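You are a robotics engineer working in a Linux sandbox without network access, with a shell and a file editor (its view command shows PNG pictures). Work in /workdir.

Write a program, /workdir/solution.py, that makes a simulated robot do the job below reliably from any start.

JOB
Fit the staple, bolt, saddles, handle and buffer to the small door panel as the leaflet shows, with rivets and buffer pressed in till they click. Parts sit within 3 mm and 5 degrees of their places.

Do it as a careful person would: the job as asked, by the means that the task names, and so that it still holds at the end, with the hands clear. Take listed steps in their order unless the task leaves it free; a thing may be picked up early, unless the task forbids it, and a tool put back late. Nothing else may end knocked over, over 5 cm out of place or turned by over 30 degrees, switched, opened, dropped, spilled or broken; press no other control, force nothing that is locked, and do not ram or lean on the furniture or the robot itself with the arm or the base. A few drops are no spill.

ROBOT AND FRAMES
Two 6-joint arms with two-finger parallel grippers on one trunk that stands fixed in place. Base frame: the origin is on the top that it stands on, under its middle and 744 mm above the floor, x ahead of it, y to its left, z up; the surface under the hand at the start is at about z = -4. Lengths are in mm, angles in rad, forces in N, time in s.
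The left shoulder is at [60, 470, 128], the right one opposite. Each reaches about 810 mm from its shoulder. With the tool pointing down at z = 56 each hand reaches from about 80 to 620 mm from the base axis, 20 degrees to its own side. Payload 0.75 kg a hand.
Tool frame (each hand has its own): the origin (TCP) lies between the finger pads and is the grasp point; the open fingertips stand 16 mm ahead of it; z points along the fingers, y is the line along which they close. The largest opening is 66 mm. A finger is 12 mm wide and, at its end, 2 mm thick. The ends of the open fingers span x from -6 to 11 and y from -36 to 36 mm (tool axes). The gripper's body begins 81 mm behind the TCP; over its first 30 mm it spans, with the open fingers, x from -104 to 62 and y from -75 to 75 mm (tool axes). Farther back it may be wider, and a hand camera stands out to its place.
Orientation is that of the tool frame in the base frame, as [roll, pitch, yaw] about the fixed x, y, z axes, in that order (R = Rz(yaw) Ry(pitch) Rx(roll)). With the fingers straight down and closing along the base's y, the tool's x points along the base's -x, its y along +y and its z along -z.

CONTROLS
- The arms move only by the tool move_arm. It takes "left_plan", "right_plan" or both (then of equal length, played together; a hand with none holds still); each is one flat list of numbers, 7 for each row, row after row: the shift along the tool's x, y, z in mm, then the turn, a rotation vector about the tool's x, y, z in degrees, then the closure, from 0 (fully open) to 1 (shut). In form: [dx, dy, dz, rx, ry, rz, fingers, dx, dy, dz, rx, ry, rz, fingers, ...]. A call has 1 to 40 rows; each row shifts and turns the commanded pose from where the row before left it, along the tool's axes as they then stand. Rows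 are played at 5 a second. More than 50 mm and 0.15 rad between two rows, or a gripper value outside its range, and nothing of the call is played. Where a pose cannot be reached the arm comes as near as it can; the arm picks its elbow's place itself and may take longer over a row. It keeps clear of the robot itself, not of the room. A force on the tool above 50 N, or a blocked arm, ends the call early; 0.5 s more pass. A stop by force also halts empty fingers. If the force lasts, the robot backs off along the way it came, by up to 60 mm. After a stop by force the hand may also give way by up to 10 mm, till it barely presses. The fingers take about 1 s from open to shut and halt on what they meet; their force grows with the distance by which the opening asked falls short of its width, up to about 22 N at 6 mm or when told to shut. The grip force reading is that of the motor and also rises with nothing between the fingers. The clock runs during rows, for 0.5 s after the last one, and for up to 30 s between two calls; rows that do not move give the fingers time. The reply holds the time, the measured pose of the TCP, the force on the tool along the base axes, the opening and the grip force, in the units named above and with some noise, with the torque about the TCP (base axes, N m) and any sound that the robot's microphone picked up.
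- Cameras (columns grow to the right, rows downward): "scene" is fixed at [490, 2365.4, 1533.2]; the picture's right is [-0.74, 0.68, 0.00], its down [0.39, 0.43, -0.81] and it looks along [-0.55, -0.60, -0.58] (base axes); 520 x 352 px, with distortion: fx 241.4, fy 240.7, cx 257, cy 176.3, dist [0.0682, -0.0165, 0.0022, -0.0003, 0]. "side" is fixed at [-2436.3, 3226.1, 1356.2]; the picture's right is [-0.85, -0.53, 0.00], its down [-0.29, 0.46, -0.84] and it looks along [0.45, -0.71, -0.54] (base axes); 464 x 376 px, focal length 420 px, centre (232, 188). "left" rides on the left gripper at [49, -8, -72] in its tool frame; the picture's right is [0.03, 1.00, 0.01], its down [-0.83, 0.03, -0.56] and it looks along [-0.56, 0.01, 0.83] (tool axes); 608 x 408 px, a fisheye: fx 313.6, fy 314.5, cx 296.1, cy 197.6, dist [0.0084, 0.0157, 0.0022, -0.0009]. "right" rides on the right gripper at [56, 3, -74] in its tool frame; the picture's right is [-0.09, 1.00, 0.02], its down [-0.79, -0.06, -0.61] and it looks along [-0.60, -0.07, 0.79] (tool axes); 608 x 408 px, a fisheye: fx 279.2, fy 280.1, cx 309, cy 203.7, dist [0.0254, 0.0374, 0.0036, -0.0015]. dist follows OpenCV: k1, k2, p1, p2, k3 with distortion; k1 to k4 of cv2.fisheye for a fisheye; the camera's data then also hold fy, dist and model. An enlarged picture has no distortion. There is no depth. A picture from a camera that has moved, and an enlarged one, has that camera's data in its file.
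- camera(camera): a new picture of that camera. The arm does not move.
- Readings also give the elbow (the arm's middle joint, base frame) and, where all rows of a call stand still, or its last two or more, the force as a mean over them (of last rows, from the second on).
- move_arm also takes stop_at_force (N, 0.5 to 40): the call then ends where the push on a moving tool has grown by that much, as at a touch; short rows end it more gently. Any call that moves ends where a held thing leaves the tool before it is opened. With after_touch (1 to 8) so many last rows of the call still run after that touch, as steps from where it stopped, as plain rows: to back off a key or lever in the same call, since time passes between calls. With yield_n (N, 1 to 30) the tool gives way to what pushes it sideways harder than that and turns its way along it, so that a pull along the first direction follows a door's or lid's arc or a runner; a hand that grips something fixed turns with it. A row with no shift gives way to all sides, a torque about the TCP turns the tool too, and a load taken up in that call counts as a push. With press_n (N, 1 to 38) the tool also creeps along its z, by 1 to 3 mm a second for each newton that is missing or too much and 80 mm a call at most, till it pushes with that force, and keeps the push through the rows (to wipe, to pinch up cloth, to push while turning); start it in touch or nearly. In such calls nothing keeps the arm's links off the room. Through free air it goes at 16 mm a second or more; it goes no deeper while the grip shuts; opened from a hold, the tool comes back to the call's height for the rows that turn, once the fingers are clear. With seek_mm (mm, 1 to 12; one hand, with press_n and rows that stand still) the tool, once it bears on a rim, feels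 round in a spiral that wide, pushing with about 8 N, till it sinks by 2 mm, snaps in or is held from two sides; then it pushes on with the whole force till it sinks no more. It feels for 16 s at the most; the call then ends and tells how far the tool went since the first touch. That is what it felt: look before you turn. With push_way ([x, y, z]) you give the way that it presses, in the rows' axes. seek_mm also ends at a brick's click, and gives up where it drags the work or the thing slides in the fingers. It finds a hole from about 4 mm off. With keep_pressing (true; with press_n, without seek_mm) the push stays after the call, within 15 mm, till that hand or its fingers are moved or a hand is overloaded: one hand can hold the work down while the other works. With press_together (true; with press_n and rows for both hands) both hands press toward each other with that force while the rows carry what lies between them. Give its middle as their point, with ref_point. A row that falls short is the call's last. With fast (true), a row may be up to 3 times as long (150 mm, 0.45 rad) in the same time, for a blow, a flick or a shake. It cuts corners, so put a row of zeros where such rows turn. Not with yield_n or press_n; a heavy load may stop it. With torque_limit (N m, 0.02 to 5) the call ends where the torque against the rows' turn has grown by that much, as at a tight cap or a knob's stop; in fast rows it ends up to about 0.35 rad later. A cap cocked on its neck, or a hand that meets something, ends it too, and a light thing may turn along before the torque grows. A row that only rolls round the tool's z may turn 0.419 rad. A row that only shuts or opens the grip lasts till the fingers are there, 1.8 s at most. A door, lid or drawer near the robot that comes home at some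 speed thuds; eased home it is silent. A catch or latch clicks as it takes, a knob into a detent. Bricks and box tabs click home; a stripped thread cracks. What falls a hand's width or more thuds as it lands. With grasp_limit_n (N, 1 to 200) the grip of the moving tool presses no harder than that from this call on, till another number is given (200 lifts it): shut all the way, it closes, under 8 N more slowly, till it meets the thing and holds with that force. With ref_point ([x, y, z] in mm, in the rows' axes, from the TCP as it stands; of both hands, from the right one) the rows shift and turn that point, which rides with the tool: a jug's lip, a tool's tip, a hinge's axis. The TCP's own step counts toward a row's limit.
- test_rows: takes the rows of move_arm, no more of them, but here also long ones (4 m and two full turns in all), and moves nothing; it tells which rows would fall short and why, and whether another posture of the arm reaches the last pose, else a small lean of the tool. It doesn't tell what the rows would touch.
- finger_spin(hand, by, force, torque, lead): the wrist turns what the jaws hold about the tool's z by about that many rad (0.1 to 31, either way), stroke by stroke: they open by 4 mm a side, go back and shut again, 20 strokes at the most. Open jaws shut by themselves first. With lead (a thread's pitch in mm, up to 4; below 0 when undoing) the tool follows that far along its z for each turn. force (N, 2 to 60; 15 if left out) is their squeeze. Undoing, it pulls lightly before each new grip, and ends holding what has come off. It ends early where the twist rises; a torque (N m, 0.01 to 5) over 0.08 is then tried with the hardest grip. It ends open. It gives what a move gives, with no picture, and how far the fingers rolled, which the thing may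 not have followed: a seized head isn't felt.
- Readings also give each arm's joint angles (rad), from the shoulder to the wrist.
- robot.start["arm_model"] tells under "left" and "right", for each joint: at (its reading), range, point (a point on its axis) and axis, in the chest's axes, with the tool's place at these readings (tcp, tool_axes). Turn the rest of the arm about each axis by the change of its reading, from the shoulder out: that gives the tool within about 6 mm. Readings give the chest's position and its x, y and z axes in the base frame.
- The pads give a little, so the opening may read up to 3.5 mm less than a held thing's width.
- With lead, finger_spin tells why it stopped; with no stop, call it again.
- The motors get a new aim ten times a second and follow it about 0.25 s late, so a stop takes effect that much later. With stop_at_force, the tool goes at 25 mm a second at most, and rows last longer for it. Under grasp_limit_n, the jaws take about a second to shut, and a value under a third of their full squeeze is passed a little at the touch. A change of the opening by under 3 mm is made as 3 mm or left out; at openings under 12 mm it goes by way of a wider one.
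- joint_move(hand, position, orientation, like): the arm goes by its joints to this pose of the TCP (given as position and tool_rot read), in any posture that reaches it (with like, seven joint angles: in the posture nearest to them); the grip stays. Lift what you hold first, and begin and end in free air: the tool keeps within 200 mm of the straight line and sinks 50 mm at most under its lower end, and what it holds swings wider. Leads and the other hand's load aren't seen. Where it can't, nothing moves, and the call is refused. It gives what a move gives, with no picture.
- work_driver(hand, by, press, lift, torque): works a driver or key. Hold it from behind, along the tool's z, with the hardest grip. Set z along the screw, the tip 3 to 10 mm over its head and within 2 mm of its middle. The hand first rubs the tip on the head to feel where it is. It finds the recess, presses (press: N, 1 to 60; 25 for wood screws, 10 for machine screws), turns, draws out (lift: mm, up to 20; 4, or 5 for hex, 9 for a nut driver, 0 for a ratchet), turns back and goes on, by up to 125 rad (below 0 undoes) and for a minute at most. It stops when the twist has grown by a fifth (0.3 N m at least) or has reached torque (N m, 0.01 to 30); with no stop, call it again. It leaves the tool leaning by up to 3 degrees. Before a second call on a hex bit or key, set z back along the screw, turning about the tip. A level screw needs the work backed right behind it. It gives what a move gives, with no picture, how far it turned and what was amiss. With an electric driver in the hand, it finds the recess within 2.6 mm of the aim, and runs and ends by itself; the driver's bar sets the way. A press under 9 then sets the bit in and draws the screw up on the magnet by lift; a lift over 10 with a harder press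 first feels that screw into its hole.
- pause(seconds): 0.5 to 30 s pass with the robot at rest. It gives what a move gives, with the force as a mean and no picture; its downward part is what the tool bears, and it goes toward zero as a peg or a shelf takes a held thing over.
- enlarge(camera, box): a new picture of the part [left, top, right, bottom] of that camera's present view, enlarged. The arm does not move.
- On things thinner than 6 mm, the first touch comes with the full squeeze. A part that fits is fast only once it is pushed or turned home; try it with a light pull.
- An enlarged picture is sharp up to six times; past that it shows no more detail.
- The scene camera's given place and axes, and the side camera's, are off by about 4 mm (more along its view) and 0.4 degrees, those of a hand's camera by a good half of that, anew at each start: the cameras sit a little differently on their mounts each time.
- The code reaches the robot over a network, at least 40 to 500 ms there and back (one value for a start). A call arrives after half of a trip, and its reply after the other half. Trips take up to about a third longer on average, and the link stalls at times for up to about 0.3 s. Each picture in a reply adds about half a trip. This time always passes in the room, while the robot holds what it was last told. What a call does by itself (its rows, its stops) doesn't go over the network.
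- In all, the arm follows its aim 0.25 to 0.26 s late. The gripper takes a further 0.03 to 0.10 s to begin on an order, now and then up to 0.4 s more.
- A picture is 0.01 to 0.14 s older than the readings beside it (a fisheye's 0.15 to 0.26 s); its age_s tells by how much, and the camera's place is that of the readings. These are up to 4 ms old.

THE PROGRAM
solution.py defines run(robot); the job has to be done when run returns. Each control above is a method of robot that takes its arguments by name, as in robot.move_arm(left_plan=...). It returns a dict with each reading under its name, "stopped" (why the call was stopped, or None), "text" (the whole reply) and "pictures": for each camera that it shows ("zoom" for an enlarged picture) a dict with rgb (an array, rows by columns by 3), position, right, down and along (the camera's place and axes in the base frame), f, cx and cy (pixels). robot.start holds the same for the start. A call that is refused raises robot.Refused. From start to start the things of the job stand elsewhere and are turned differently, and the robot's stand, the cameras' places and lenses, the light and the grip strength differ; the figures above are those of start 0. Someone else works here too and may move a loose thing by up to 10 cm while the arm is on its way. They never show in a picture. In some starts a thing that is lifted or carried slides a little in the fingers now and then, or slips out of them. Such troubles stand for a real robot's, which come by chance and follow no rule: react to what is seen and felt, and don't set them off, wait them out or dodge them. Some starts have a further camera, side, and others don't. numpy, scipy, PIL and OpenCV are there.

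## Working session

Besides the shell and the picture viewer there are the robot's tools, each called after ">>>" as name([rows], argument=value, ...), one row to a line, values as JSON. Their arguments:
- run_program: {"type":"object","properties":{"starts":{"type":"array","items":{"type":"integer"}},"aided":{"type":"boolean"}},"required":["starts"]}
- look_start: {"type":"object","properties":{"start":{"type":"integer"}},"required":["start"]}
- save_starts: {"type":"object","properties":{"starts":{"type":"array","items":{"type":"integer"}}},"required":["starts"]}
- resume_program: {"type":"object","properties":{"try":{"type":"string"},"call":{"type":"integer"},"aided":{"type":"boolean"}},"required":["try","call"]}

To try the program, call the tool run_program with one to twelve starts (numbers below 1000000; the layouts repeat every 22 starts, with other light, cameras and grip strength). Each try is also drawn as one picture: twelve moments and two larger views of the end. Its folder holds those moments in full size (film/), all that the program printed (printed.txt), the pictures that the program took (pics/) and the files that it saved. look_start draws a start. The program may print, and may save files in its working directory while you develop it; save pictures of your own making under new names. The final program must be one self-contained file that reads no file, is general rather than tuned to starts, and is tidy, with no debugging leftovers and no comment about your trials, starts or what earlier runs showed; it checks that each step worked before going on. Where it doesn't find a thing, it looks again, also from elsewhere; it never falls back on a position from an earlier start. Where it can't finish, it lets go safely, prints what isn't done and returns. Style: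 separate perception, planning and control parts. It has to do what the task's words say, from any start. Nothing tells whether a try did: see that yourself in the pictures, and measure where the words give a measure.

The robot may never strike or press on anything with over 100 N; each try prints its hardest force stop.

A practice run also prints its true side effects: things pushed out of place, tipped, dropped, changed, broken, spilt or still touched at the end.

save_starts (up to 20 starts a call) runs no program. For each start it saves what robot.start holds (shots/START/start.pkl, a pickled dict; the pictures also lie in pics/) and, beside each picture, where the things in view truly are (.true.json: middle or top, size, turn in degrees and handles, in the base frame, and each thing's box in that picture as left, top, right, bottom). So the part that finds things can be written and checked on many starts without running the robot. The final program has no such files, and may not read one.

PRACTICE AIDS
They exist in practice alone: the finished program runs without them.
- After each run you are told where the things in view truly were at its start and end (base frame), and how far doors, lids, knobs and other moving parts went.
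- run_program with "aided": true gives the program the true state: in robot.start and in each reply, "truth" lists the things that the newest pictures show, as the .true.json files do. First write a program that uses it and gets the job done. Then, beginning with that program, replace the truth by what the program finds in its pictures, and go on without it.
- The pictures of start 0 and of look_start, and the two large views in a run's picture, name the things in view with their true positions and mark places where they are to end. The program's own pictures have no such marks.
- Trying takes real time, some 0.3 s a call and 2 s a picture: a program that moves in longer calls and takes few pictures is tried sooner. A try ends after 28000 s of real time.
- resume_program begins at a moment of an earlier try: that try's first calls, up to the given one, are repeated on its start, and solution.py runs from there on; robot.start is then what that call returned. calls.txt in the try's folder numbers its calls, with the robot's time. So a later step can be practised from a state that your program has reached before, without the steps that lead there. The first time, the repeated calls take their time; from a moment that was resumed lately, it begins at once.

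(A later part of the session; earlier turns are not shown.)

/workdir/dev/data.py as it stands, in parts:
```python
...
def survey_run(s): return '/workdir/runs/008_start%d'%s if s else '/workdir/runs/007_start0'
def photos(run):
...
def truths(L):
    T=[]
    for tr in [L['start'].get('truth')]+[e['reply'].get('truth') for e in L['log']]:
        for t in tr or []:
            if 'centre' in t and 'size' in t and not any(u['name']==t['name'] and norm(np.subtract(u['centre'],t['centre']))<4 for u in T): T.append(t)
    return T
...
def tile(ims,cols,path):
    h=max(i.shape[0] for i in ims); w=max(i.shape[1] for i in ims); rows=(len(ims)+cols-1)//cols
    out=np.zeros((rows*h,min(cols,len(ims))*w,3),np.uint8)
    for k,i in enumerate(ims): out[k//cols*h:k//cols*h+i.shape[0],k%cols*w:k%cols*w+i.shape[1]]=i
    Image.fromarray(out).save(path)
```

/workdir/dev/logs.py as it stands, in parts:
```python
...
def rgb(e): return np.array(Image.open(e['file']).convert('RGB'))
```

```bash
cd /workdir && cat src/20_camera.py src/60_control.py tools/build.py
```

```text
# ======================================================================================
# Perception: pictures and calibration
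# ======================================================================================

class Photo:
    """An enlarged picture of a hand's camera, with the arm's readings at that time."""

    def __init__(self, picture, side, q, width, calibration):
        self.rgb, self.f = picture["rgb"], picture["f"]
        self.centre = np.array([picture["cx"], picture["cy"]]) - 0.5
        self.side, self.q, self.width = side, q, width
        self.locate(calibration)

    def locate(self, calibration):
        self.tool = calibration.tool(self.side, self.q)
        self.camera = self.tool @ calibration.mount(self.side)
        self.eye = self.camera[:3, 3]

    def project(self, points):
        local = apply(invert(self.camera), points)
        return self.centre + self.f * local[..., :2] / np.maximum(local[..., 2:], 1.0)

    def cast(self, pixels, height):
        """Where the rays through these pixels meet a level plane."""
        flat = (np.asarray(pixels, float) - self.centre) / self.f
        rays = np.concatenate([flat, np.ones(flat.shape[:-1] + (1,))], -1) @ self.camera[:3, :3].T
        return self.eye + rays * ((height - self.eye[2]) / np.minimum(rays[..., 2], -1e-3))[..., None]

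    def inside(self, pixels, border=2):
        return ((pixels > border) & (pixels < np.array(self.rgb.shape[1::-1]) - 1 - border)).all(-1)

    def density(self, point):
        """Pixels per mm at a point."""
        return self.f / max(apply(invert(self.camera), point)[2], 1.0)


def stated_camera(picture):
    axes = np.array([picture["right"], picture["down"], picture["along"]]).T
    return pose(Rotation.from_matrix(axes).as_matrix(), picture["position"])


def stated_tool(reply, side):
    return pose(Rotation.from_euler("xyz", reply[side + "_tool_rot"]).as_matrix(), reply[side + "_position"])


def dark_dots(photo, darkness=0.5):
    """Centres of the small dark spots that lie on an even background: holes and screw heads."""
    grey = cv2.GaussianBlur(photo.rgb.astype(np.float32).mean(2), (0, 0), 0.6)
    ground = cv2.morphologyEx(cv2.GaussianBlur(grey, (0, 0), 1.5), cv2.MORPH_CLOSE, np.ones((41, 41)))
    count, labels, stats, _ = cv2.connectedComponentsWithStats((grey < darkness * ground).astype(np.uint8))
    dots = []
    for label in range(1, count):
        x, y, w, h, area = stats[label]
        corners = np.array([[x, y], [x + w, y + h]])
        if area < max(8, 0.5 * w * h) or max(w, h) > 3 * min(w, h) or not photo.inside(corners, 5).all():
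            continue
        window = np.s_[y - 4:y + h + 4, x - 4:x + w + 4]
        patch, core = grey[window], (labels[window] == label).astype(np.uint8)
        near = cv2.dilate(core, np.ones((5, 5))) > 0
        ring = patch[(cv2.dilate(core, np.ones((7, 7))) > 0) & ~near]
        bright, dark = np.median(ring), patch[core > 0].min()
        if ring.std() > 0.16 * bright or dark > (darkness + 0.1) * bright:
            continue
        weight = np.clip(((bright - patch) / (bright - dark) - 0.2) / 0.4, 0, 1) * near
        dots.append(np.array(ndimage.center_of_mass(weight))[::-1] + [x - 4, y - 4])
    return np.reshape(dots, (-1, 2))


def match_pattern(points, pattern, tolerance, stretch):
    """Finds a flat pattern among points, at any turn and within a stretch of its size.

    Gives the indices of the matched pattern points and of their partners.
    """
    seen, model = points[:, :2] @ [1, 1j], pattern[:, :2] @ [1, 1j]
    best, nothing = 0.0, np.zeros(0, int)
    found = nothing, nothing
    first, second = np.nonzero(~np.eye(len(seen), dtype=bool))
    for a, b in itertools.combinations(range(len(model)), 2):
        ratio = (seen[first] - seen[second]) / (model[a] - model[b])
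        keep = abs(abs(ratio) - 1) < stretch
        if not keep.any():
            continue
        laid = seen[first[keep], None] + ratio[keep, None] * (model - model[a])
        gaps = abs(laid[:, :, None] - seen)
        score = np.clip(1 - (gaps.min(2) / tolerance) ** 2, 0, 1).sum(1)
        if score.max() > best:
            best, gap = score.max(), gaps[score.argmax()]
            hit = np.nonzero(gap.min(1) < tolerance)[0]
            found = hit, gap.argmin(1)[hit]
    return found


def lay_pattern(pattern, points):
    """Level pose and size factor that lay a flat pattern on its points."""
    seen, model = points[:, :2] @ [1, 1j], pattern[:, :2] @ [1, 1j]
    ratio, origin = np.polyfit(model, seen, 1)
    return pose(turn(2, np.angle(ratio)), [origin.real, origin.imag, points[:, 2].mean()]), abs(ratio)


class Calibration:
    """Where the tools and cameras truly are, and the panel's pose and size, from views of its holes."""

    # Spread of each arm's errors: joint zeros, base shift, base tilt, camera shift, camera turn, flex.
    ARM_SPREAD = np.array([.01, .01, .01, .05, .05, .05, 3, 3, 3, .008, .008,
                           2.5, 2.5, 4, .004, .004, .003, .002, .002])
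    # Spread of the panel's x, y, z, yaw and size factor about their first estimate.
    PANEL_SPREAD = np.array([50, 50, 30, 0.2, 0.1])

    def __init__(self, start):
        self.arms = {side: Kinematics(start, side) for side in SIDES}
        self.mounts = {side: invert(stated_tool(start, side)) @ stated_camera(start["pictures"][side])
                       for side in SIDES}
        self.errors = {side: np.zeros(len(self.ARM_SPREAD)) for side in SIDES}
        self.placing = None
        self.sightings = []

    @property
    def panel(self):
        return pose(turn(2, self.placing[3]), self.placing[:3])

    @property
    def scale(self):
        return self.placing[4]

    @property
    def holes(self):
        return apply(self.panel, PANEL_HOLES * self.scale)

    def base(self, side):
        error = self.errors[side]
        return nudged(pose(), np.append(error[6:11], 0), self.arms[side].shoulder)

    def mount(self, side):
        return self.mounts[side] @ from_twist(self.errors[side][11:17])

    def offsets(self, side, q):
        error = self.errors[side]
        offsets = np.zeros_like(q) + error[:6]
        offsets[..., 1] += error[17] * (np.sin(q[..., 1]) + 0.6 * np.sin(q[..., 1] + q[..., 2]))
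        offsets[..., 2] += error[18] * np.sin(q[..., 1] + q[..., 2])
        return offsets

    def tool(self, side, q):
        """True tool pose(s) at these joint readings."""
        return self.base(side) @ self.arms[side].forward(q + self.offsets(side, q))

    def joints(self, side, tool):
        """Joint readings at which the tool truly has these pose(s)."""
        q = self.arms[side].inverse(invert(self.base(side)) @ tool)
        return q - self.offsets(side, q)

    def views(self, side):
        return sum(photo.side == side for photo, _, _ in self.sightings)

    def learn(self, photo):
        """Takes in the panel's holes that a photo shows; tells whether there were enough."""
        dots = dark_dots(photo)
        if len(dots) < 4:
            return False
        if self.views(photo.side) < 3:
            scale, height = (1.0, PANEL_TOP - 5) if self.placing is None else (self.scale, self.placing[2])
            spots = photo.cast(dots, height)
            holes, partners = match_pattern(spots, PANEL_HOLES * scale, 13, 0.2)
            if len(holes) < 6:
                return False
            _, flat = cv2.findHomography(PANEL_HOLES[holes, :2], dots[partners], cv2.RANSAC, 1.0)
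            holes, partners = holes[flat[:, 0] > 0], partners[flat[:, 0] > 0]
            if len(holes) < 6:
                return False
            if self.placing is None:
                frame, _ = lay_pattern(PANEL_HOLES[holes], spots[partners])
                self.placing = np.array([*frame[:3, 3], to_twist(frame)[5], 1.0])
        else:
            gaps = norm(self.holes[:, None] - photo.cast(dots, self.placing[2]))
            holes = np.nonzero(gaps.min(1) < 9)[0]
            partners = gaps.argmin(1)[holes]
            if len(holes) < 4:
                return False
        self.sightings.append((photo, holes, dots[partners]))
        self._solve()
        return True

    def _solve(self):
        """Adjusts all errors at once. Each view's own reading noise is allowed for by weighting."""
        first = self.placing.copy()
        weights = []
        for photo, holes, _ in self.sightings:
            points = self.holes[holes]
            noise = [(photo.project(apply(nudged(pose(), step, photo.eye), points)) - photo.project(points)).ravel()
                     for step in np.diag([0.13] * 3 + [4e-4] * 3)]
            spread = np.transpose(noise) @ noise + 0.15 ** 2 * np.eye(2 * len(holes))
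            weights.append(np.linalg.inv(np.linalg.cholesky(spread)))

        def residuals(x):
            self.placing = first + x[:5] * self.PANEL_SPREAD
            self.errors = dict(zip(SIDES, x[5:].reshape(2, -1) * self.ARM_SPREAD))
            parts, points = [x], self.holes
            for (photo, holes, pixels), weight in zip(self.sightings, weights):
                photo.locate(self)
                parts.append(weight @ (photo.project(points[holes]) - pixels).ravel())
            return np.concatenate(parts)

        x = np.concatenate([np.zeros(5)] + [self.errors[side] / self.ARM_SPREAD for side in SIDES])
        x = least_squares(residuals, x, method="lm", max_nfev=6 * len(x)).x
        residuals(least_squares(residuals, x, loss="soft_l1", f_scale=3, max_nfev=4).x)
# ======================================================================================
# Control
# ======================================================================================

class Arm:
    """Drives one soft arm: keeps track of its command and leads it through the joints' friction."""

    def __init__(self, robot, side, calibration):
        self.robot, self.side, self.calibration = robot, side, calibration
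        self.kinematics = calibration.arms[side]
        self.lens = robot.start["pictures"][side]
        self.closure = 0.0
        self.note(robot.start)
        self.command = self.q.copy()

    def note(self, reply):
        self.reply = reply
        self.q = self.kinematics.inverse(stated_tool(reply, self.side))
        self.width = reply[self.side + "_width"]

    @property
    def tool(self):
        return self.calibration.tool(self.side, self.q)

    def play(self, path, rest=0, step=35.0, **options):
        commands = [self.command]
        for q in path:
            fine = self.kinematics.forward(np.linspace(commands[-1], q, 21))
            moves = to_twist(invert(fine[:-1]) @ fine[1:])
            count = int(20 * max(norm(moves[:, :3]).max() / step, norm(moves[:, 3:]).max() / 0.14)) + 1
            count = max(count, int(abs(q - commands[-1]).max() / 0.2) + 1)
            commands += list(np.linspace(commands[-1], q, count + 1)[1:])
        commands += [commands[-1]] * rest
        frames = self.kinematics.forward(np.array(commands))
        rows = to_twist(invert(frames[:-1]) @ frames[1:]) / [1, 1, 1, DEG, DEG, DEG]
        rows = np.round(np.column_stack([rows, np.full(len(rows), self.closure)]), 5)
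        for first in range(0, len(rows), 40):
            plan = {self.side + "_plan": rows[first:first + 40].ravel().tolist()}
            self.note(self.robot.move_arm(**plan, **options))
        self.command = commands[-1]

    def photo(self, target, radius):
        """An enlarged picture of a ball round a point, as far as the camera sees it."""
        x, y, z = apply(invert(self.tool @ self.calibration.mount(self.side)), target)
        lens, off = self.lens, np.arctan2(np.hypot(x, y), z)
        bent = off * (1 + sum(k * off ** (2 * n + 2) for n, k in enumerate(lens["dist"])))
        centre = np.array([lens["cx"], lens["cy"]]) + lens["f"] * bent * unit([x, y])
        size = np.array(lens["rgb"].shape[1::-1])
        half = np.clip(lens["f"] * np.arctan(radius / norm([x, y, z])), 40, 165)
        centre = np.clip(centre, half, size - half)
        box = [int(edge) for edge in (*(centre - half), *(centre + half))]
        picture = self.robot.enlarge(camera=self.side, box=box)["pictures"]["zoom"]
        q = self.kinematics.inverse(stated_camera(picture) @ invert(self.calibration.mounts[self.side]))
        return Photo(picture, self.side, q, self.width, self.calibration)
#!/usr/bin/env python3
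"""build.py [extra.py]: joins src/*.py into dev/lib.py and solution.py (with the extra file appended)"""
import glob,sys
code='\n\n'.join(open(f).read().strip('\n')+'\n' for f in sorted(glob.glob('/workdir/src/*.py')))
open('/workdir/dev/lib.py','w').write(code)
if len(sys.argv)>1 and sys.argv[1]=='lib': sys.exit()
open('/workdir/solution.py','w').write(code+''.join('\n\n'+open(f).read() for f in sys.argv[1:]))
```

```bash
cd /workdir && cat dev/measure.py dev/data.py dev/logs.py dev/devlog.py
```

```text
import sys; sys.path.insert(0,'/workdir/dev')
from data import *
def ring(r,z=0.,n=24):
    a=np.arange(n)*2*np.pi/n; return np.column_stack([r*np.cos(a),r*np.sin(a),np.full(n,z)])
def lathe(*pr): return np.vstack([ring(r,z) for r,z in pr])
def rounded(x0,x1,y0,y1,r,z):
    return np.vstack([ring(r,z)[np.arange(6*k,6*k+7)%24]+[x,y,0] for k,(x,y) in enumerate([(x1-r,y1-r),(x0+r,y1-r),(x0+r,y0+r),(x1-r,y0+r)])])
def slab(x0,x1,y0,y1,z0,z1,r=0.): return np.vstack([rounded(x0,x1,y0,y1,r,z) for z in (z0,z1)])
def chain(S): return [np.vstack(p) for p in zip(S,S[1:])]
def both(L): return L+[p*[-1,1,1] for p in L]
def rivet(R=5.5,h=3.5,Rt=4,H=5,r=2.5,l=15,rt=1.2,L=17): return [lathe((R,0),(R,h),(Rt,H)),lathe((r,0),(r,-l),(rt,-L))],[]
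def buffer(R=9,h=10,Rt=7,H=13,r=3.75,l=7.5,rt=2.5,L=9): return rivet(R,h,Rt,H,r,l,rt,L)
def saddle(L=33,w=11,t=2,c=3,ri=5.6,ro=7.6,zc=6,hx=23,hr=2.7,fx=10,fz=3):
    foot=slab(0,L,-w,w,0,t,c); foot[:,0]=np.maximum(foot[:,0],fx)
    sec=[[(fx-1.5,0),(fx,t)],[(ri,fz),(ro,fz+1)]]+[[(r*np.cos(a),zc+r*np.sin(a)) for r in (ri,ro)] for a in np.linspace(0,np.pi/2,6)]
    return both([foot]+chain([np.array([(x,y,z) for x,z in s for y in (-w,w)]) for s in sec])),both([ring(hr,t)+[hx,0,0],foot[28:]])
def staple(L=33,w=12,t=2,c=4,e=1.5,R=10,zc=16,hx=24,hr=2.7):
    eye=np.array([(x,y,z) for x in (-e,e) for y,z in [(R,t),(-R,t)]+[(R*np.cos(a),zc+R*np.sin(a)) for a in np.linspace(0,np.pi,13)]])
    return [slab(-L,L,-w,w,0,t,c),eye],both([ring(hr,t)+[hx,0,0]])+[rounded(-L,L,-w,w,c,t)]
def handle(L=63.5,l=30,w=11,t=2,c=5,r=4.5,px=38,H=32,b=9,rc=7,hc=6,hx=54,hr=2.7):
    sec=[ring(r,t)+[px,0,0]]+[(ring(r)+[b,0,0])@turn(1,-a).T+[px-b,0,H-b] for a in np.linspace(0,np.pi/2,5)]+[ring(r)@turn(1,-np.pi/2).T+[0,0,H]]
    return both([slab(l,L,-w,w,0,t,c),lathe((rc,t),(r,hc))+[px,0,0]]+chain(sec)),both([ring(hr,t)+[hx,0,0]])
def bolt(a=100,b=100,r=5,rs=6,ws=15,w=15,z0=0,z1=3,L=80,ch=10,wl=9,lz=-5,lt=2.5,s0=38,s1=66,sw=2.8,e=1):
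    X=turn(1,np.pi/2).T
    plate=np.array([(sx*x,y,z) for sx in (-1,1) for x,y in ((w,0),(w,ch-L),(wl,-L)) for z in (z0,z1)])
    return [lathe((r-e,-a),(r,e-a),(r,b-e),(r-e,b))@X,lathe((rs,-ws),(rs,ws))@X,plate,slab(-wl,wl,-L,lt-L,lz,z0)],[rounded(-sw,sw,-s1,-s0,sw,z1)]
def rack(a=78,b=30,h=18,c=0,sx=73,sy=25,sr=3,x0=-60,dx=30,hy=16,hr=2.7,bx=62,br=3.8):
    return [slab(-a,a,-b,b,0,h)],[ring(sr,h)+[x*sx,y*sy,0] for x in (-1,1) for y in (-1,1)]+[ring(hr,h)+[x0+k*dx,y*hy,0] for k in range(4) for y in (-1,1)]+[ring(br,h)+[bx,0,0],rounded(-a,a,-b,b,0,h)]
FINGER=[np.array([(x,y,z) for z,x0,x1,y0,y1 in S for x in (x0,x1) for y in (y0,y1)],float) for S in ([(16.5,-1.7,8.3,0,1.5),(-35,-23.5,19.5,5,23.5)],[(-35,-23.5,19.5,5,23.5),(-50,-30,28.5,6,25),(-60,-28,25,6,25)])]
def fmask(p):
    m=np.zeros(p.rgb.shape[:2],np.uint8)
    for s in (-1,1):
        for f in FINGER: cv2.fillConvexPoly(m,cv2.convexHull(p.project(apply(p.tool,(f+[0,p.width/2,0])*[1,s,1])).astype(np.int32)),1)
    return cv2.dilate(m,np.ones((15,15)))
def outline(p,pieces,rims,T,n=300):
    mask=fmask(p); fm=mask.copy(); I=[];J=[];R=[];o=0
    V=np.vstack(pieces+rims); px=p.project(apply(T,V)).astype(np.float32)
    for k,v in enumerate(pieces+rims):
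        h=cv2.convexHull(px[o:o+len(v)],returnPoints=False)[:,0]+o; o+=len(v)
        if k<len(pieces): cv2.fillConvexPoly(mask,np.round(px[h]*16).astype(np.int32),1,shift=4)
        I+=list(h);J+=list(np.roll(h,-1));R+=[k>=len(pieces)]*len(h)
    I,J,R=map(np.array,(I,J,R)); d=px[J]-px[I]; c=np.append(0,np.cumsum(norm(d)))
    s=np.arange(1,c[-1],3.); e=np.searchsorted(c,s)-1; t=(s-c[e])/(c[e+1]-c[e])
    N=unit(d[e][:,::-1]*[1,-1]); u=p.project(apply(T,V[I[e]]+t[:,None]*(V[J[e]]-V[I[e]])))
    ok=p.inside(u,6); w=np.round(u+1.6*N).astype(int)*ok[:,None]
    ok&=np.where(R[e],fm[w[:,1],w[:,0]],mask[w[:,1],w[:,0]])==0
    return I[e][ok],J[e][ok],t[ok],N[ok],u[ok]
def edges(p,u,N,reach,K=4):
    if not hasattr(p,'tone'): p.tone=cv2.GaussianBlur(p.rgb.astype(np.float32),(0,0),.8)
    d=np.arange(-reach-4,reach+5); xy=(u[:,None]+N[:,None]*d[:,None]).astype(np.float32)
    I=cv2.remap(p.tone,xy,None,cv2.INTER_LINEAR,borderMode=cv2.BORDER_REPLICATE)
    g=norm(I[:,4:-2]-I[:,2:-4]-(I[:,6:]-I[:,:-6])/3)
    a,b,c=g[:,:-2],g[:,1:-1],g[:,2:]; pk=b*((b>a)&(b>=c)); pos=d[4:-4]+.5*(a-c)/np.minimum(a+c-2*b,-1e-6)
    k=np.argsort(-pk,1)[:,:K]; pk=np.take_along_axis(pk,k,1); pos=np.take_along_axis(pos,k,1)*(pk>0)
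    return pos,pk**2/(pk**2+4**2+.15*pk[:,:1]**2)
def measure(f,P,T,s,fixed=(),sig0=4,**init):
    import inspect
    par={k:float(v.default) for k,v in inspect.signature(f).parameters.items()}; par.update(init); keys=[k for k in par if k not in fixed]
    off=np.zeros((len(P),3)); p0=np.array([par[k] for k in keys]); pv=p0.copy()
    def V(pv):
        a,b=f(**dict(par,**dict(zip(keys,pv)))); return [x*s for x in a],[x*s for x in b]
    for it,sig in enumerate(np.geomspace(sig0,.08,40)):
        a,b=V(pv); V0=np.vstack(a+b); dV=[(np.vstack(sum(V(pv+e*.01),[]))-V0) for e in np.eye(len(keys))]
        A=[];B=[];st=[];RR=[]
        for k,p in enumerate(P):
            Tk=shifted(T,off[k]); I,J,t,N,u=outline(p,a,b,Tk); den=p.density(T[:3,3]); sg=max(sig*den,.8)
            mix=lambda V:V[I]+t[:,None]*(V[J]-V[I])
            pos,w=edges(p,u,N,int(3*sg)+2); w=w*np.exp(-.5*(pos/sg)**2); r=(w*pos).sum(1)/(w.sum(1)+1e-9); ww=w.sum(1)/(w.sum(1)+.2)
            D=lambda X:((p.project(X)-u)*N).sum(1)
            Jm=np.zeros((len(u),6+len(keys)+off.size))
            for i in range(6): Jm[:,i]=D(apply(nudged(Tk,np.eye(6)[i]*1e-3,Tk[:3,3]),mix(V0)))*1e3
            for i in range(len(keys)): Jm[:,6+i]=D(apply(Tk,mix(V0+dV[i])))*100
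            Jm[:,6+len(keys)+3*k:][:,:3]=Jm[:,:3]
            A.append(Jm*(ww**.5/sg)[:,None]); B.append(r*ww**.5/sg); st.append((np.median(abs(r))/den,ww.mean())); RR.append((u,ww))
        n=6+len(keys)+off.size
        sp=np.concatenate([[9,9,9,.2,.2,.2],np.full(len(keys),.01 if it<8 else 2),np.full(off.size,.05)])
        x=np.linalg.lstsq(np.vstack(A+[np.diag(1/sp)]),np.concatenate(B+[-np.concatenate([np.zeros(6),pv-p0,off.ravel()])/sp]),rcond=None)[0]
        T=nudged(T,x[:6],T[:3,3]); pv=pv+x[6:6+len(keys)]; off+=x[6+len(keys):].reshape(-1,3)
    print(f.__name__,{k:round(float(v),2) for k,v in zip(keys,pv)}); print('  T',T[:3,3],T[:3,2]*57.3,'off',off.ravel(),np.ravel(st))
    ims=[]
    for p,(u,ww) in zip(P,RR):
        im=p.rgb.copy()
        for a,w in zip(u,ww): cv2.circle(im,tuple(np.round(a).astype(int)),1,(0,255,0) if w>.4 else (255,0,255),-1)
        ims.append(cv2.resize(im[::-1,::-1],(400,400),interpolation=cv2.INTER_AREA))
    return T,ims
if __name__=='__main__':
    L,cal,P=photos5(); s=cal.scale; z=cal.placing[2]-30*s; print(cal.placing,z)
    g=lambda *t:[p for p in P if p.tag in t]
    from itertools import product
    ims=[]
    def init(f,PP,c,yaws,R0,span=10):
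        a,b=f(); a=[x*s for x in a]; b=[x*s for x in b]; best=(-1,0)
        for y in yaws:
            T=pose(turn(2,y*DEG)@R0,c); p=PP[0]; I,J,t,N,u=outline(p,a,b,T); den=p.density(T[:3,3]); pos,w=edges(p,u,N,int(span*1.4*den),6)
            D=np.column_stack(grid(np.arange(-span,span,.7),np.arange(-span,span,.7),[0])); du=p.project(c+D)-p.project(c)
            sc=(w*np.exp(-.5*((pos-(du@N.T)[...,None])/den/.7)**2)).max(2).mean(1)
            if sc.max()>best[0]: best=(sc.max(),shifted(T,D[sc.argmax()]))
        return best[1]
    for f,tags,c,R0,yaws in ((saddle,['saddle'],[393.7,-386.2,z],np.eye(3),range(-50,-30,3)),(rivet,['rivet'],g('rivet')[0].cast([250,290],z+5),turn(1,79*DEG),range(0,360,6)),(buffer,['buffer'],g('buffer')[0].cast([260,290],z+8.6),turn(1,90*DEG),range(0,360,6)),(staple,['staple'],[22.8,-176.6,z],np.eye(3),range(-80,-60,3))):
        T,im=measure(f,g(*tags),init(f,g(*tags),np.array(c,float),yaws,R0,14),s,(),sig0=1.0); ims+=im
    tile(ims,4,'/tmp/a.png'); ims=[]
    for f,tags,c,R0,yaws in ((handle,['handle'],[100,195,z],np.eye(3),range(-40,-20,2)),(bolt,['bolt','hasp'],[382,232,z+12],turn(0,-12*DEG),range(84,104,2)),(rack,['rack'],[249,-372,z],np.eye(3),range(-100,-90,2))):
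        T,im=measure(f,g(*tags),init(f,g(*tags),np.array(c,float),yaws,R0,14),s,('t',),sig0=3); ims+=im
        print(to_twist(invert(cal.panel)@T)/[s,s,s,DEG,DEG,DEG])
    tile(ims,4,'/tmp/b.png')
import sys; sys.path.insert(0,'/workdir/dev')
from logs import *
from lib import *
np.set_printoptions(precision=2,suppress=True,linewidth=170)
def survey_run(s): return '/workdir/runs/008_start%d'%s if s else '/workdir/runs/007_start0'
def photos(run):
    L,Z=load(run)
    cal=Calibration(L['start']); cal.errors=L['extra']['errors']; cal.placing=L['extra']['placing']
    P=[]
    for e in Z:
        side=e['args']['camera']; pic=dict(e['pic'],rgb=rgb(e))
        q=cal.arms[side].inverse(stated_camera(pic)@invert(cal.mounts[side]))
        p=Photo(pic,side,q,e['last'][side+'_width'],cal); p.tag=e.get('tag'); p.e=e; P.append(p)
    return L,cal,P
def truths(L):
    T=[]
    for tr in [L['start'].get('truth')]+[e['reply'].get('truth') for e in L['log']]:
        for t in tr or []:
            if 'centre' in t and 'size' in t and not any(u['name']==t['name'] and norm(np.subtract(u['centre'],t['centre']))<4 for u in T): T.append(t)
    return T
def photos5():
    L,Z=load('/workdir/runs/005_start0'); L7,cal,_=photos(survey_run(0))
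    P=[]
    for e in Z:
        side=e['args']['camera']; pic=dict(e['pic'],rgb=rgb(e))
        q=cal.arms[side].inverse(stated_camera(pic)@invert(cal.mounts[side]))
        p=Photo(pic,side,q,e['last'][side+'_width'],cal); p.tag=e.get('tag'); p.e=e; P.append(p)
    return L7,cal,P
def rectify(p,frame,a,b,ra,rb,off,res,step=10,gain=1):
    """plane spanned by frame axes a (right), b (down) at offset off"""
    A,B=np.meshgrid(np.arange(*ra,1/res),np.arange(*rb,1/res))
    pts=np.zeros(A.shape+(3,))+off; pts[...,a]=A; pts[...,b]=B
    px=p.project(apply(frame,pts.reshape(-1,3))).reshape(A.shape+(2,)).astype(np.float32)
    im=cv2.remap(np.clip(p.rgb*float(gain),0,255).astype(np.uint8),px[...,0],px[...,1],cv2.INTER_LINEAR); g=im.copy()
    for v in range(int(np.ceil(ra[0]/step))*step,int(ra[1]),step):
        u=int(round((v-ra[0])*res)); cv2.line(g,(u,0),(u,9999),(0,255,255)); cv2.putText(im,str(v),(u+1,10),0,.35,(255,255,0))
    for v in range(int(np.ceil(rb[0]/step))*step,int(rb[1]),step):
        u=int(round((v-rb[0])*res)); cv2.line(g,(0,u),(9999,u),(0,255,255)); cv2.putText(im,str(v),(1,u-1),0,.35,(255,255,0))
    return cv2.addWeighted(im,.8,g,.2,0)
def tile(ims,cols,path):
    h=max(i.shape[0] for i in ims); w=max(i.shape[1] for i in ims); rows=(len(ims)+cols-1)//cols
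    out=np.zeros((rows*h,min(cols,len(ims))*w,3),np.uint8)
    for k,i in enumerate(ims): out[k//cols*h:k//cols*h+i.shape[0],k%cols*w:k%cols*w+i.shape[1]]=i
    Image.fromarray(out).save(path)
import pickle,glob,re,os,numpy as np
from PIL import Image
def load(run):
    L=pickle.load(open(run+'/log.pkl','rb'))
    fs=sorted([f for f in glob.glob(run+'/pics/*.png') if not os.path.basename(f).startswith('000_')],key=lambda f:int(os.path.basename(f).split('_')[0]))
    Z=[e for e in L['log'] if e['reply']['pictures']]
    assert len(Z)==len(fs),(len(Z),len(fs))
    for e,f in zip(Z,fs): e['file']=f; e['pic']=list(e['reply']['pictures'].values())[0]
    return L,Z
def rgb(e): return np.array(Image.open(e['file']).convert('RGB'))
"""development only: records all calls, pictures' data and truth"""
import pickle,time,numpy as np
np.set_printoptions(precision=2,suppress=True,linewidth=170)
class Rec:
    def __init__(s,robot):
        s._r=robot; s.start=robot.start; s.Refused=robot.Refused; s.log=[]; s.t0=time.time(); s.last=robot.start; s.extra={}; s.truth=robot.start.get('truth'); s.spent=0
    def __getattr__(s,name):
        def f(**k):
            t=time.time(); r=getattr(s._r,name)(**k); s.spent+=time.time()-t
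            if 'left_position' in r: s.last=r
            e={a:b for a,b in r.items() if a!='pictures'}
            e['pictures']={c:{a:b for a,b in p.items() if a!='rgb'} for c,p in r.get('pictures',{}).items()}
            s.truth=r.get('truth')
            s.log.append(dict(n=len(s.log)+1,name=name,args=k,reply=e,wall=time.time()-s.t0,last={a:b for a,b in s.last.items() if a not in('pictures','truth','arm_model')}))
            return r
        return f
    def save(s):
        pickle.dump(dict(log=s.log,start=s.start,extra=s.extra),open('log.pkl','wb'))
```

```bash
cd /workdir && cat dev/x_survey.py dev/x_ctl.py dev/x_ctl2.py
```

```text
import sys; sys.path.insert(0,'/workdir/dev')
from devlog import *
def view_tools(target,dist,yaw,pitch,roll):
    R=turn(2,yaw)@turn(1,np.pi-pitch)@turn(0,roll)
    return pose(R,target-R@(np.array([-np.sin(.3),0,np.cos(.3)])*dist+[52,0,-73]))
def run(robot):
    robot=Rec(robot); cal=Calibration(robot.start); arms={s:Arm(robot,s,cal) for s in SIDES}; rng=np.random.default_rng(0)
    def go(side,q):
        a=arms[side]; q0=a.q.copy(); a.play([q],rest=2); robot.log[-1]['ctl']=(side,q0,a.q.copy(),a.command.copy())
        if a.reply['stopped'] or 'reach' in a.reply['text']: print('FAIL',a.reply['stopped'],[l for l in a.reply['text'].split('\n') if 'reach' in l],q)
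    def look(side,target,dist,yaw,pitch,roll,radius,tag):
        Y,P,R=grid(np.arange(-180,180,15)*DEG,np.arange(-30,61,5)*DEG,np.arange(-30,31,10)*DEG)
        T=view_tools(np.array(target,float),dist,Y,P,R); q=cal.joints(side,T)
        cost=abs(np.angle(np.exp(1j*(Y-yaw*DEG))))*.4+abs(P-pitch*DEG)+abs(R-roll*DEG)+100*((cal.arms[side].slack(q)<0.05)|(T[:,0,3]>330+.4*T[:,2,3])|(T[:,2,3]<90)|(T[:,0,3]<130)|(abs(T[:,1,3])>480)|(norm(T[:,:2,3]-cal.arms[side].shoulder[:2])<210))
        k=cost.argmin()
        if cost[k]>100: print('no view',target); return None
        go(side,q[k]); p=arms[side].photo(target,radius); robot.log[-1]['tag']=tag; return p
    def park(side): go(side,cal.joints(side,pose(turn(1,np.pi),[290,-cal.arms[side].sign*440,220])))
    try:
        for side in SIDES:
            a=arms[side]; T=pose(turn(1,np.pi),[290,-cal.arms[side].sign*440,220])
            r=robot.joint_move(hand=side,position=list(T[:3,3]),orientation=list(Rotation.from_matrix(T[:3,:3]).as_euler('xyz')),like=list(np.insert(cal.arms[side].inverse(T),2,0)))
            a.note(r); a.command=cal.arms[side].inverse(T)
        for side in SIDES:
            s=cal.arms[side].sign
            for t in ([290,0,25],[290,-100,25],[290,100,25]):
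                p=look(side,t if cal.placing is None else apply(cal.panel,PANEL_MIDDLE),330,0,-10,0,400,'find')
                if p and cal.learn(p): break
            c=apply(cal.panel,PANEL_MIDDLE)
            for d,y,pt,rl in ((260,-40,-5,-15),(230,10,20,15),(300,50,35,0),(220,90,-15,0),(260,130,10,-25),(240,175,-10,10)):
                p=look(side,c,d,s*y,pt,s*rl,150,'cal')
                if p: ok=cal.learn(p); print(side,ok,len(cal.sightings[-1][1]),cal.placing*[1,1,1,57.3,100])
            print(cal.errors[side]/cal.ARM_SPREAD)
            for t,y in (([110,-60],150),([110,-260],170),([290,-430],-60),([480,-420],0),([330,-280],0),([490,-140],10)):
                look(side,[t[0],s*t[1],0],330,s*y,-12,0,400,'survey')
            if side=='right': look(side,apply(cal.panel,[0,270,110]),400,10,50,0,250,'leaflet')
            park(side)
        robot.extra.update(errors=cal.errors,placing=cal.placing)
        print('time',time.time()-robot.t0,robot.spent)
    finally: robot.save()
import sys; sys.path.insert(0,'/workdir/dev')
from devlog import *
FRICTION = np.array([2.5,12,7,2.7,4,4.5])*1e-3
GIVE = np.array([2,1.9,1.7,9,6,9])*1e-3
def run(robot):
    robot=Rec(robot); cal=Calibration(robot.start); side='right'; a=Arm(robot,side,cal); K=a.kinematics
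    lag=np.array([-FRICTION,FRICTION])
    def glide(T,step,tag,rest=1):
        goal=K.inverse(T); q0=a.q.copy(); e=goal-q0; up=(e>0).astype(int); mv=abs(e)>3e-4
        lead=np.where(mv,lag[up,range(6)],a.command-q0+GIVE*K.gravity(q0))
        n=int(norm(T[:3,3]-a.tool[:3,3])/step)+1
        a.play([q-GIVE*K.gravity(q)+lead for q in np.linspace(q0,goal,n+1)[1:]],rest=rest)
        robot.log[-1]['ctl']=(side,q0,a.q.copy(),a.command.copy(),goal,tag)
        seen=a.command-a.q+GIVE*K.gravity(a.q)
        for j in np.nonzero(mv)[0]: lag[up[j],j]+=.5*(seen[j]-lag[up[j],j])
        return a.tool[:3,3]-T[:3,3]
    try:
        for s in SIDES:
            T=pose(turn(1,np.pi),[290,-cal.arms[s].sign*440,220])
            r=robot.joint_move(hand=s,position=list(T[:3,3]),orientation=list(Rotation.from_matrix(T[:3,:3]).as_euler('xyz')),like=list(np.insert(cal.arms[s].inverse(T),2,0)))
            if s==side: a.note(r); a.command=K.inverse(T)
        for k,(p,yaw,tilt) in enumerate((([330,-100,110],90,-40),([400,-300,110],0,30),([250,-50,110],0,0),([330,-100,110],170,-40),([300,-250,110],-60,30),([350,0,110],60,-40))*2):
            T=pose(turn(2,yaw*DEG)@turn(1,np.pi-tilt*DEG),p); q=K.inverse(T)
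            if K.slack(q)<0: T=T@pose(turn(2,np.pi)); q=K.inverse(T)
            if K.slack(q)<0: continue
            a.play([q-GIVE*K.gravity(q)+.5*FRICTION*np.sign(q-a.q)],rest=1)
            print(k,a.tool[:3,3]-T[:3,3],*[glide(T,4,'settle') for _ in range(4)])
            print('   ',*[glide(shifted(T,[0,0,-d]),3 if k<6 else 1,'down') for d in (15,19,21,31)])
            q0=a.q.copy(); a.play([],rest=4); print('    still',(a.q-q0)*1e3)
    finally: robot.save()
import sys; sys.path.insert(0,'/workdir/dev')
from devlog import *
FRICTION = np.array([2.5,12,7,2.7,4,4.5])*1e-3
GIVE = np.array([2,1.9,1.7,9,6,9])*1e-3
def run(robot):
    robot=Rec(robot); cal=Calibration(robot.start); side='right'; a=Arm(robot,side,cal); K=a.kinematics
    try:
        for s in SIDES:
            T=pose(turn(1,np.pi),[290,-cal.arms[s].sign*440,220])
            r=robot.joint_move(hand=s,position=list(T[:3,3]),orientation=list(Rotation.from_matrix(T[:3,:3]).as_euler('xyz')),like=list(np.insert(cal.arms[s].inverse(T),2,0)))
            if s==side: a.note(r); a.command=K.inverse(T)
        for size,n in ((.04,10),(.15,5),(.4,2),(.9,1),(2,1),(5,1),(1,5)):
            T=pose(turn(1,np.pi-20*DEG),[400,-300,160]); a.play([K.inverse(T)],rest=1)
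            T=shifted(T,[0,0,-25]); a.play([K.inverse(T)],rest=2,step=5)
            for i in range(12):
                path=[]
                for j in range(n): T=shifted(T,[0,0,-size]); path.append(K.inverse(T))
                a.play(path,rest=2); p=a.photo(T[:3,3],5)
                robot.log[-1]['ctl']=(size,n,a.command.copy(),a.q.copy(),p.q)
        for box in ([300,200,400,204],[300,200,320,220],[0,200,608,210],[100,0,500,400]):
            t=time.time()
            try: print(box,robot.enlarge(camera=side,box=box)['pictures']['zoom']['rgb'].shape,time.time()-t)
            except robot.Refused as e: print(e)
    finally: robot.save()
```

```bash
cd /workdir && ls runs/008_start1 runs/008_start1/pics shots shots/0 shots/0/pics && python3 - <<'E'
import sys; sys.path.insert(0,'dev')
from data import *
L,cal,P=photos(survey_run(1))
print([ (p.side[0],p.tag) for p in P])
tile([cv2.resize(p.rgb[::-1,::-1],(400,400),interpolation=cv2.INTER_AREA) for p in P if p.tag in('survey',)],4,'/tmp/a.png')
tile([cv2.resize(p.rgb[::-1,::-1],(400,400),interpolation=cv2.INTER_AREA) for k in range(12) for p in photos(survey_run(k))[2] if p.tag in('leaflet',)],4,'/tmp/b.png')
for t in truths(L): print(t)
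E
```

```text
runs/008_start1:
calls.txt
film
film.png
log.pkl
pics
printed.txt
solution.py

runs/008_start1/pics:
000_left.json
000_left.png
000_right.json
000_right.png
000_scene.json
000_scene.png
000_side.json
000_side.png
005_zoom.json
005_zoom.png
007_zoom.json
007_zoom.png
010_zoom.json
010_zoom.png
012_zoom.json
012_zoom.png
015_zoom.json
015_zoom.png
017_zoom.json
017_zoom.png
020_zoom.json
020_zoom.png
022_zoom.json
022_zoom.png
025_zoom.json
025_zoom.png
028_zoom.json
028_zoom.png
030_zoom.json
030_zoom.png
033_zoom.json
033_zoom.png
035_zoom.json
035_zoom.png
038_zoom.json
038_zoom.png
042_zoom.json
042_zoom.png
045_zoom.json
045_zoom.png
047_zoom.json
047_zoom.png
050_zoom.json
050_zoom.png
052_zoom.json
052_zoom.png
055_zoom.json
055_zoom.png
058_zoom.json
058_zoom.png
060_zoom.json
060_zoom.png
063_zoom.json
063_zoom.png
066_zoom.json
066_zoom.png
068_zoom.json
068_zoom.png
071_zoom.json
071_zoom.png
073_zoom.json
073_zoom.png

shots:
0
1
10
11
2
3
4
5
6
7
8
9

shots/0:
pics
start.pkl

shots/0/pics:
000_left.json
000_left.png
000_left.true.json
000_right.json
000_right.png
000_right.true.json
000_scene.json
000_scene.png
000_scene.true.json
000_side.json
000_side.png
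000_side.true.json
[('r', 'find'), ('r', 'cal'), ('r', 'cal'), ('r', 'cal'), ('r', 'cal'), ('r', 'cal'), ('r', 'cal'), ('r', 'survey'), ('r', 'survey'), ('r', 'survey'), ('r', 'survey'), ('r', 'survey'), ('r', 'survey'), ('r', 'leaflet'), ('l', 'find'), ('l', 'cal'), ('l', 'cal'), ('l', 'cal'), ('l', 'cal'), ('l', 'cal'), ('l', 'cal'), ('l', 'survey'), ('l', 'survey'), ('l', 'survey'), ('l', 'survey'), ('l', 'survey'), ('l', 'survey')]
{'name': 'wide-footed staple', 'centre': [396.0, -223.0, 7.0], 'size': [65.0, 24.0, 25.0], 'yaw': -134.0, 'tilt': 0, 'foot_top_z': [-5.0, 20.0]}
{'name': 'heavy hasp bolt', 'centre': [365.0, 413.0, 3.0], 'size': [196.0, 85.0, 12.0], 'yaw': 111.0, 'tilt': 4, 'foot_top_z': [-11.0, 17.0]}
{'name': 'bolt saddle', 'centre': [411.0, -444.0, 1.0], 'size': [22.0, 65.0, 14.0], 'yaw': 8.0, 'tilt': 0, 'foot_top_z': [-5.0, 8.0]}
{'name': 'bolt saddle', 'centre': [139.0, -220.0, 1.0], 'size': [22.0, 65.0, 14.0], 'yaw': -161.0, 'tilt': 0, 'foot_top_z': [-5.0, 8.0]}
{'name': 'pull handle', 'centre': [460.0, 192.0, 13.0], 'size': [22.0, 125.0, 36.0], 'yaw': -10.0, 'tilt': 0, 'foot_top_z': [-5.0, 31.0]}
{'name': 'brass rivet', 'centre': [551.0, -364.0, -1.0], 'size': [11.0, 11.0, 21.0], 'yaw': 98.0, 'tilt': 79, 'foot_top_z': [-9.0, 6.0]}
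{'name': 'brass rivet', 'centre': [152.0, -348.0, -1.0], 'size': [11.0, 11.0, 21.0], 'yaw': -116.0, 'tilt': 79, 'foot_top_z': [-9.0, 6.0]}
{'name': 'brass rivet', 'centre': [474.0, 58.0, -1.0], 'size': [11.0, 11.0, 21.0], 'yaw': 105.0, 'tilt': 79, 'foot_top_z': [-9.0, 6.0]}
{'name': 'brass rivet', 'centre': [485.0, -30.0, -1.0], 'size': [11.0, 11.0, 21.0], 'yaw': -21.0, 'tilt': 79, 'foot_top_z': [-10.0, 7.0]}
{'name': 'brass rivet', 'centre': [481.0, -198.0, -1.0], 'size': [11.0, 11.0, 21.0], 'yaw': -27.0, 'tilt': 79, 'foot_top_z': [-10.0, 7.0]}
{'name': 'brass rivet', 'centre': [422.0, -290.0, -1.0], 'size': [11.0, 11.0, 21.0], 'yaw': 102.0, 'tilt': 79, 'foot_top_z': [-9.0, 6.0]}
{'name': 'brass rivet', 'centre': [191.0, -145.0, -1.0], 'size': [11.0, 11.0, 21.0], 'yaw': 63.0, 'tilt': 79, 'foot_top_z': [-9.0, 6.0]}
{'name': 'brass rivet', 'centre': [503.0, -360.0, -1.0], 'size': [11.0, 11.0, 21.0], 'yaw': -32.0, 'tilt': 79, 'foot_top_z': [-10.0, 7.0]}
{'name': 'rubber buffer', 'centre': [238.0, -203.0, 4.0], 'size': [18.0, 18.0, 22.0], 'yaw': 166.0, 'tilt': 90, 'foot_top_z': [-5.0, 12.0]}
{'name': 'hinge carton', 'centre': [151.0, 757.0, 3.0], 'size': [90.0, 51.0, 16.0], 'yaw': -3.0, 'tilt': 0, 'foot_top_z': [-5.0, 11.0]}
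{'name': 'small door panel', 'centre': [315.0, 15.0, 14.0], 'size': [307.0, 196.0, 24.0], 'yaw': -83.0, 'tilt': 0, 'foot_top_z': [3.0, 26.0]}
{'name': 'door leaflet', 'centre': [624.0, 38.0, 127.0], 'size': [417.0, 191.0, 264.0], 'yaw': -82.0, 'tilt': 0, 'foot_top_z': [-5.0, 258.0]}
```

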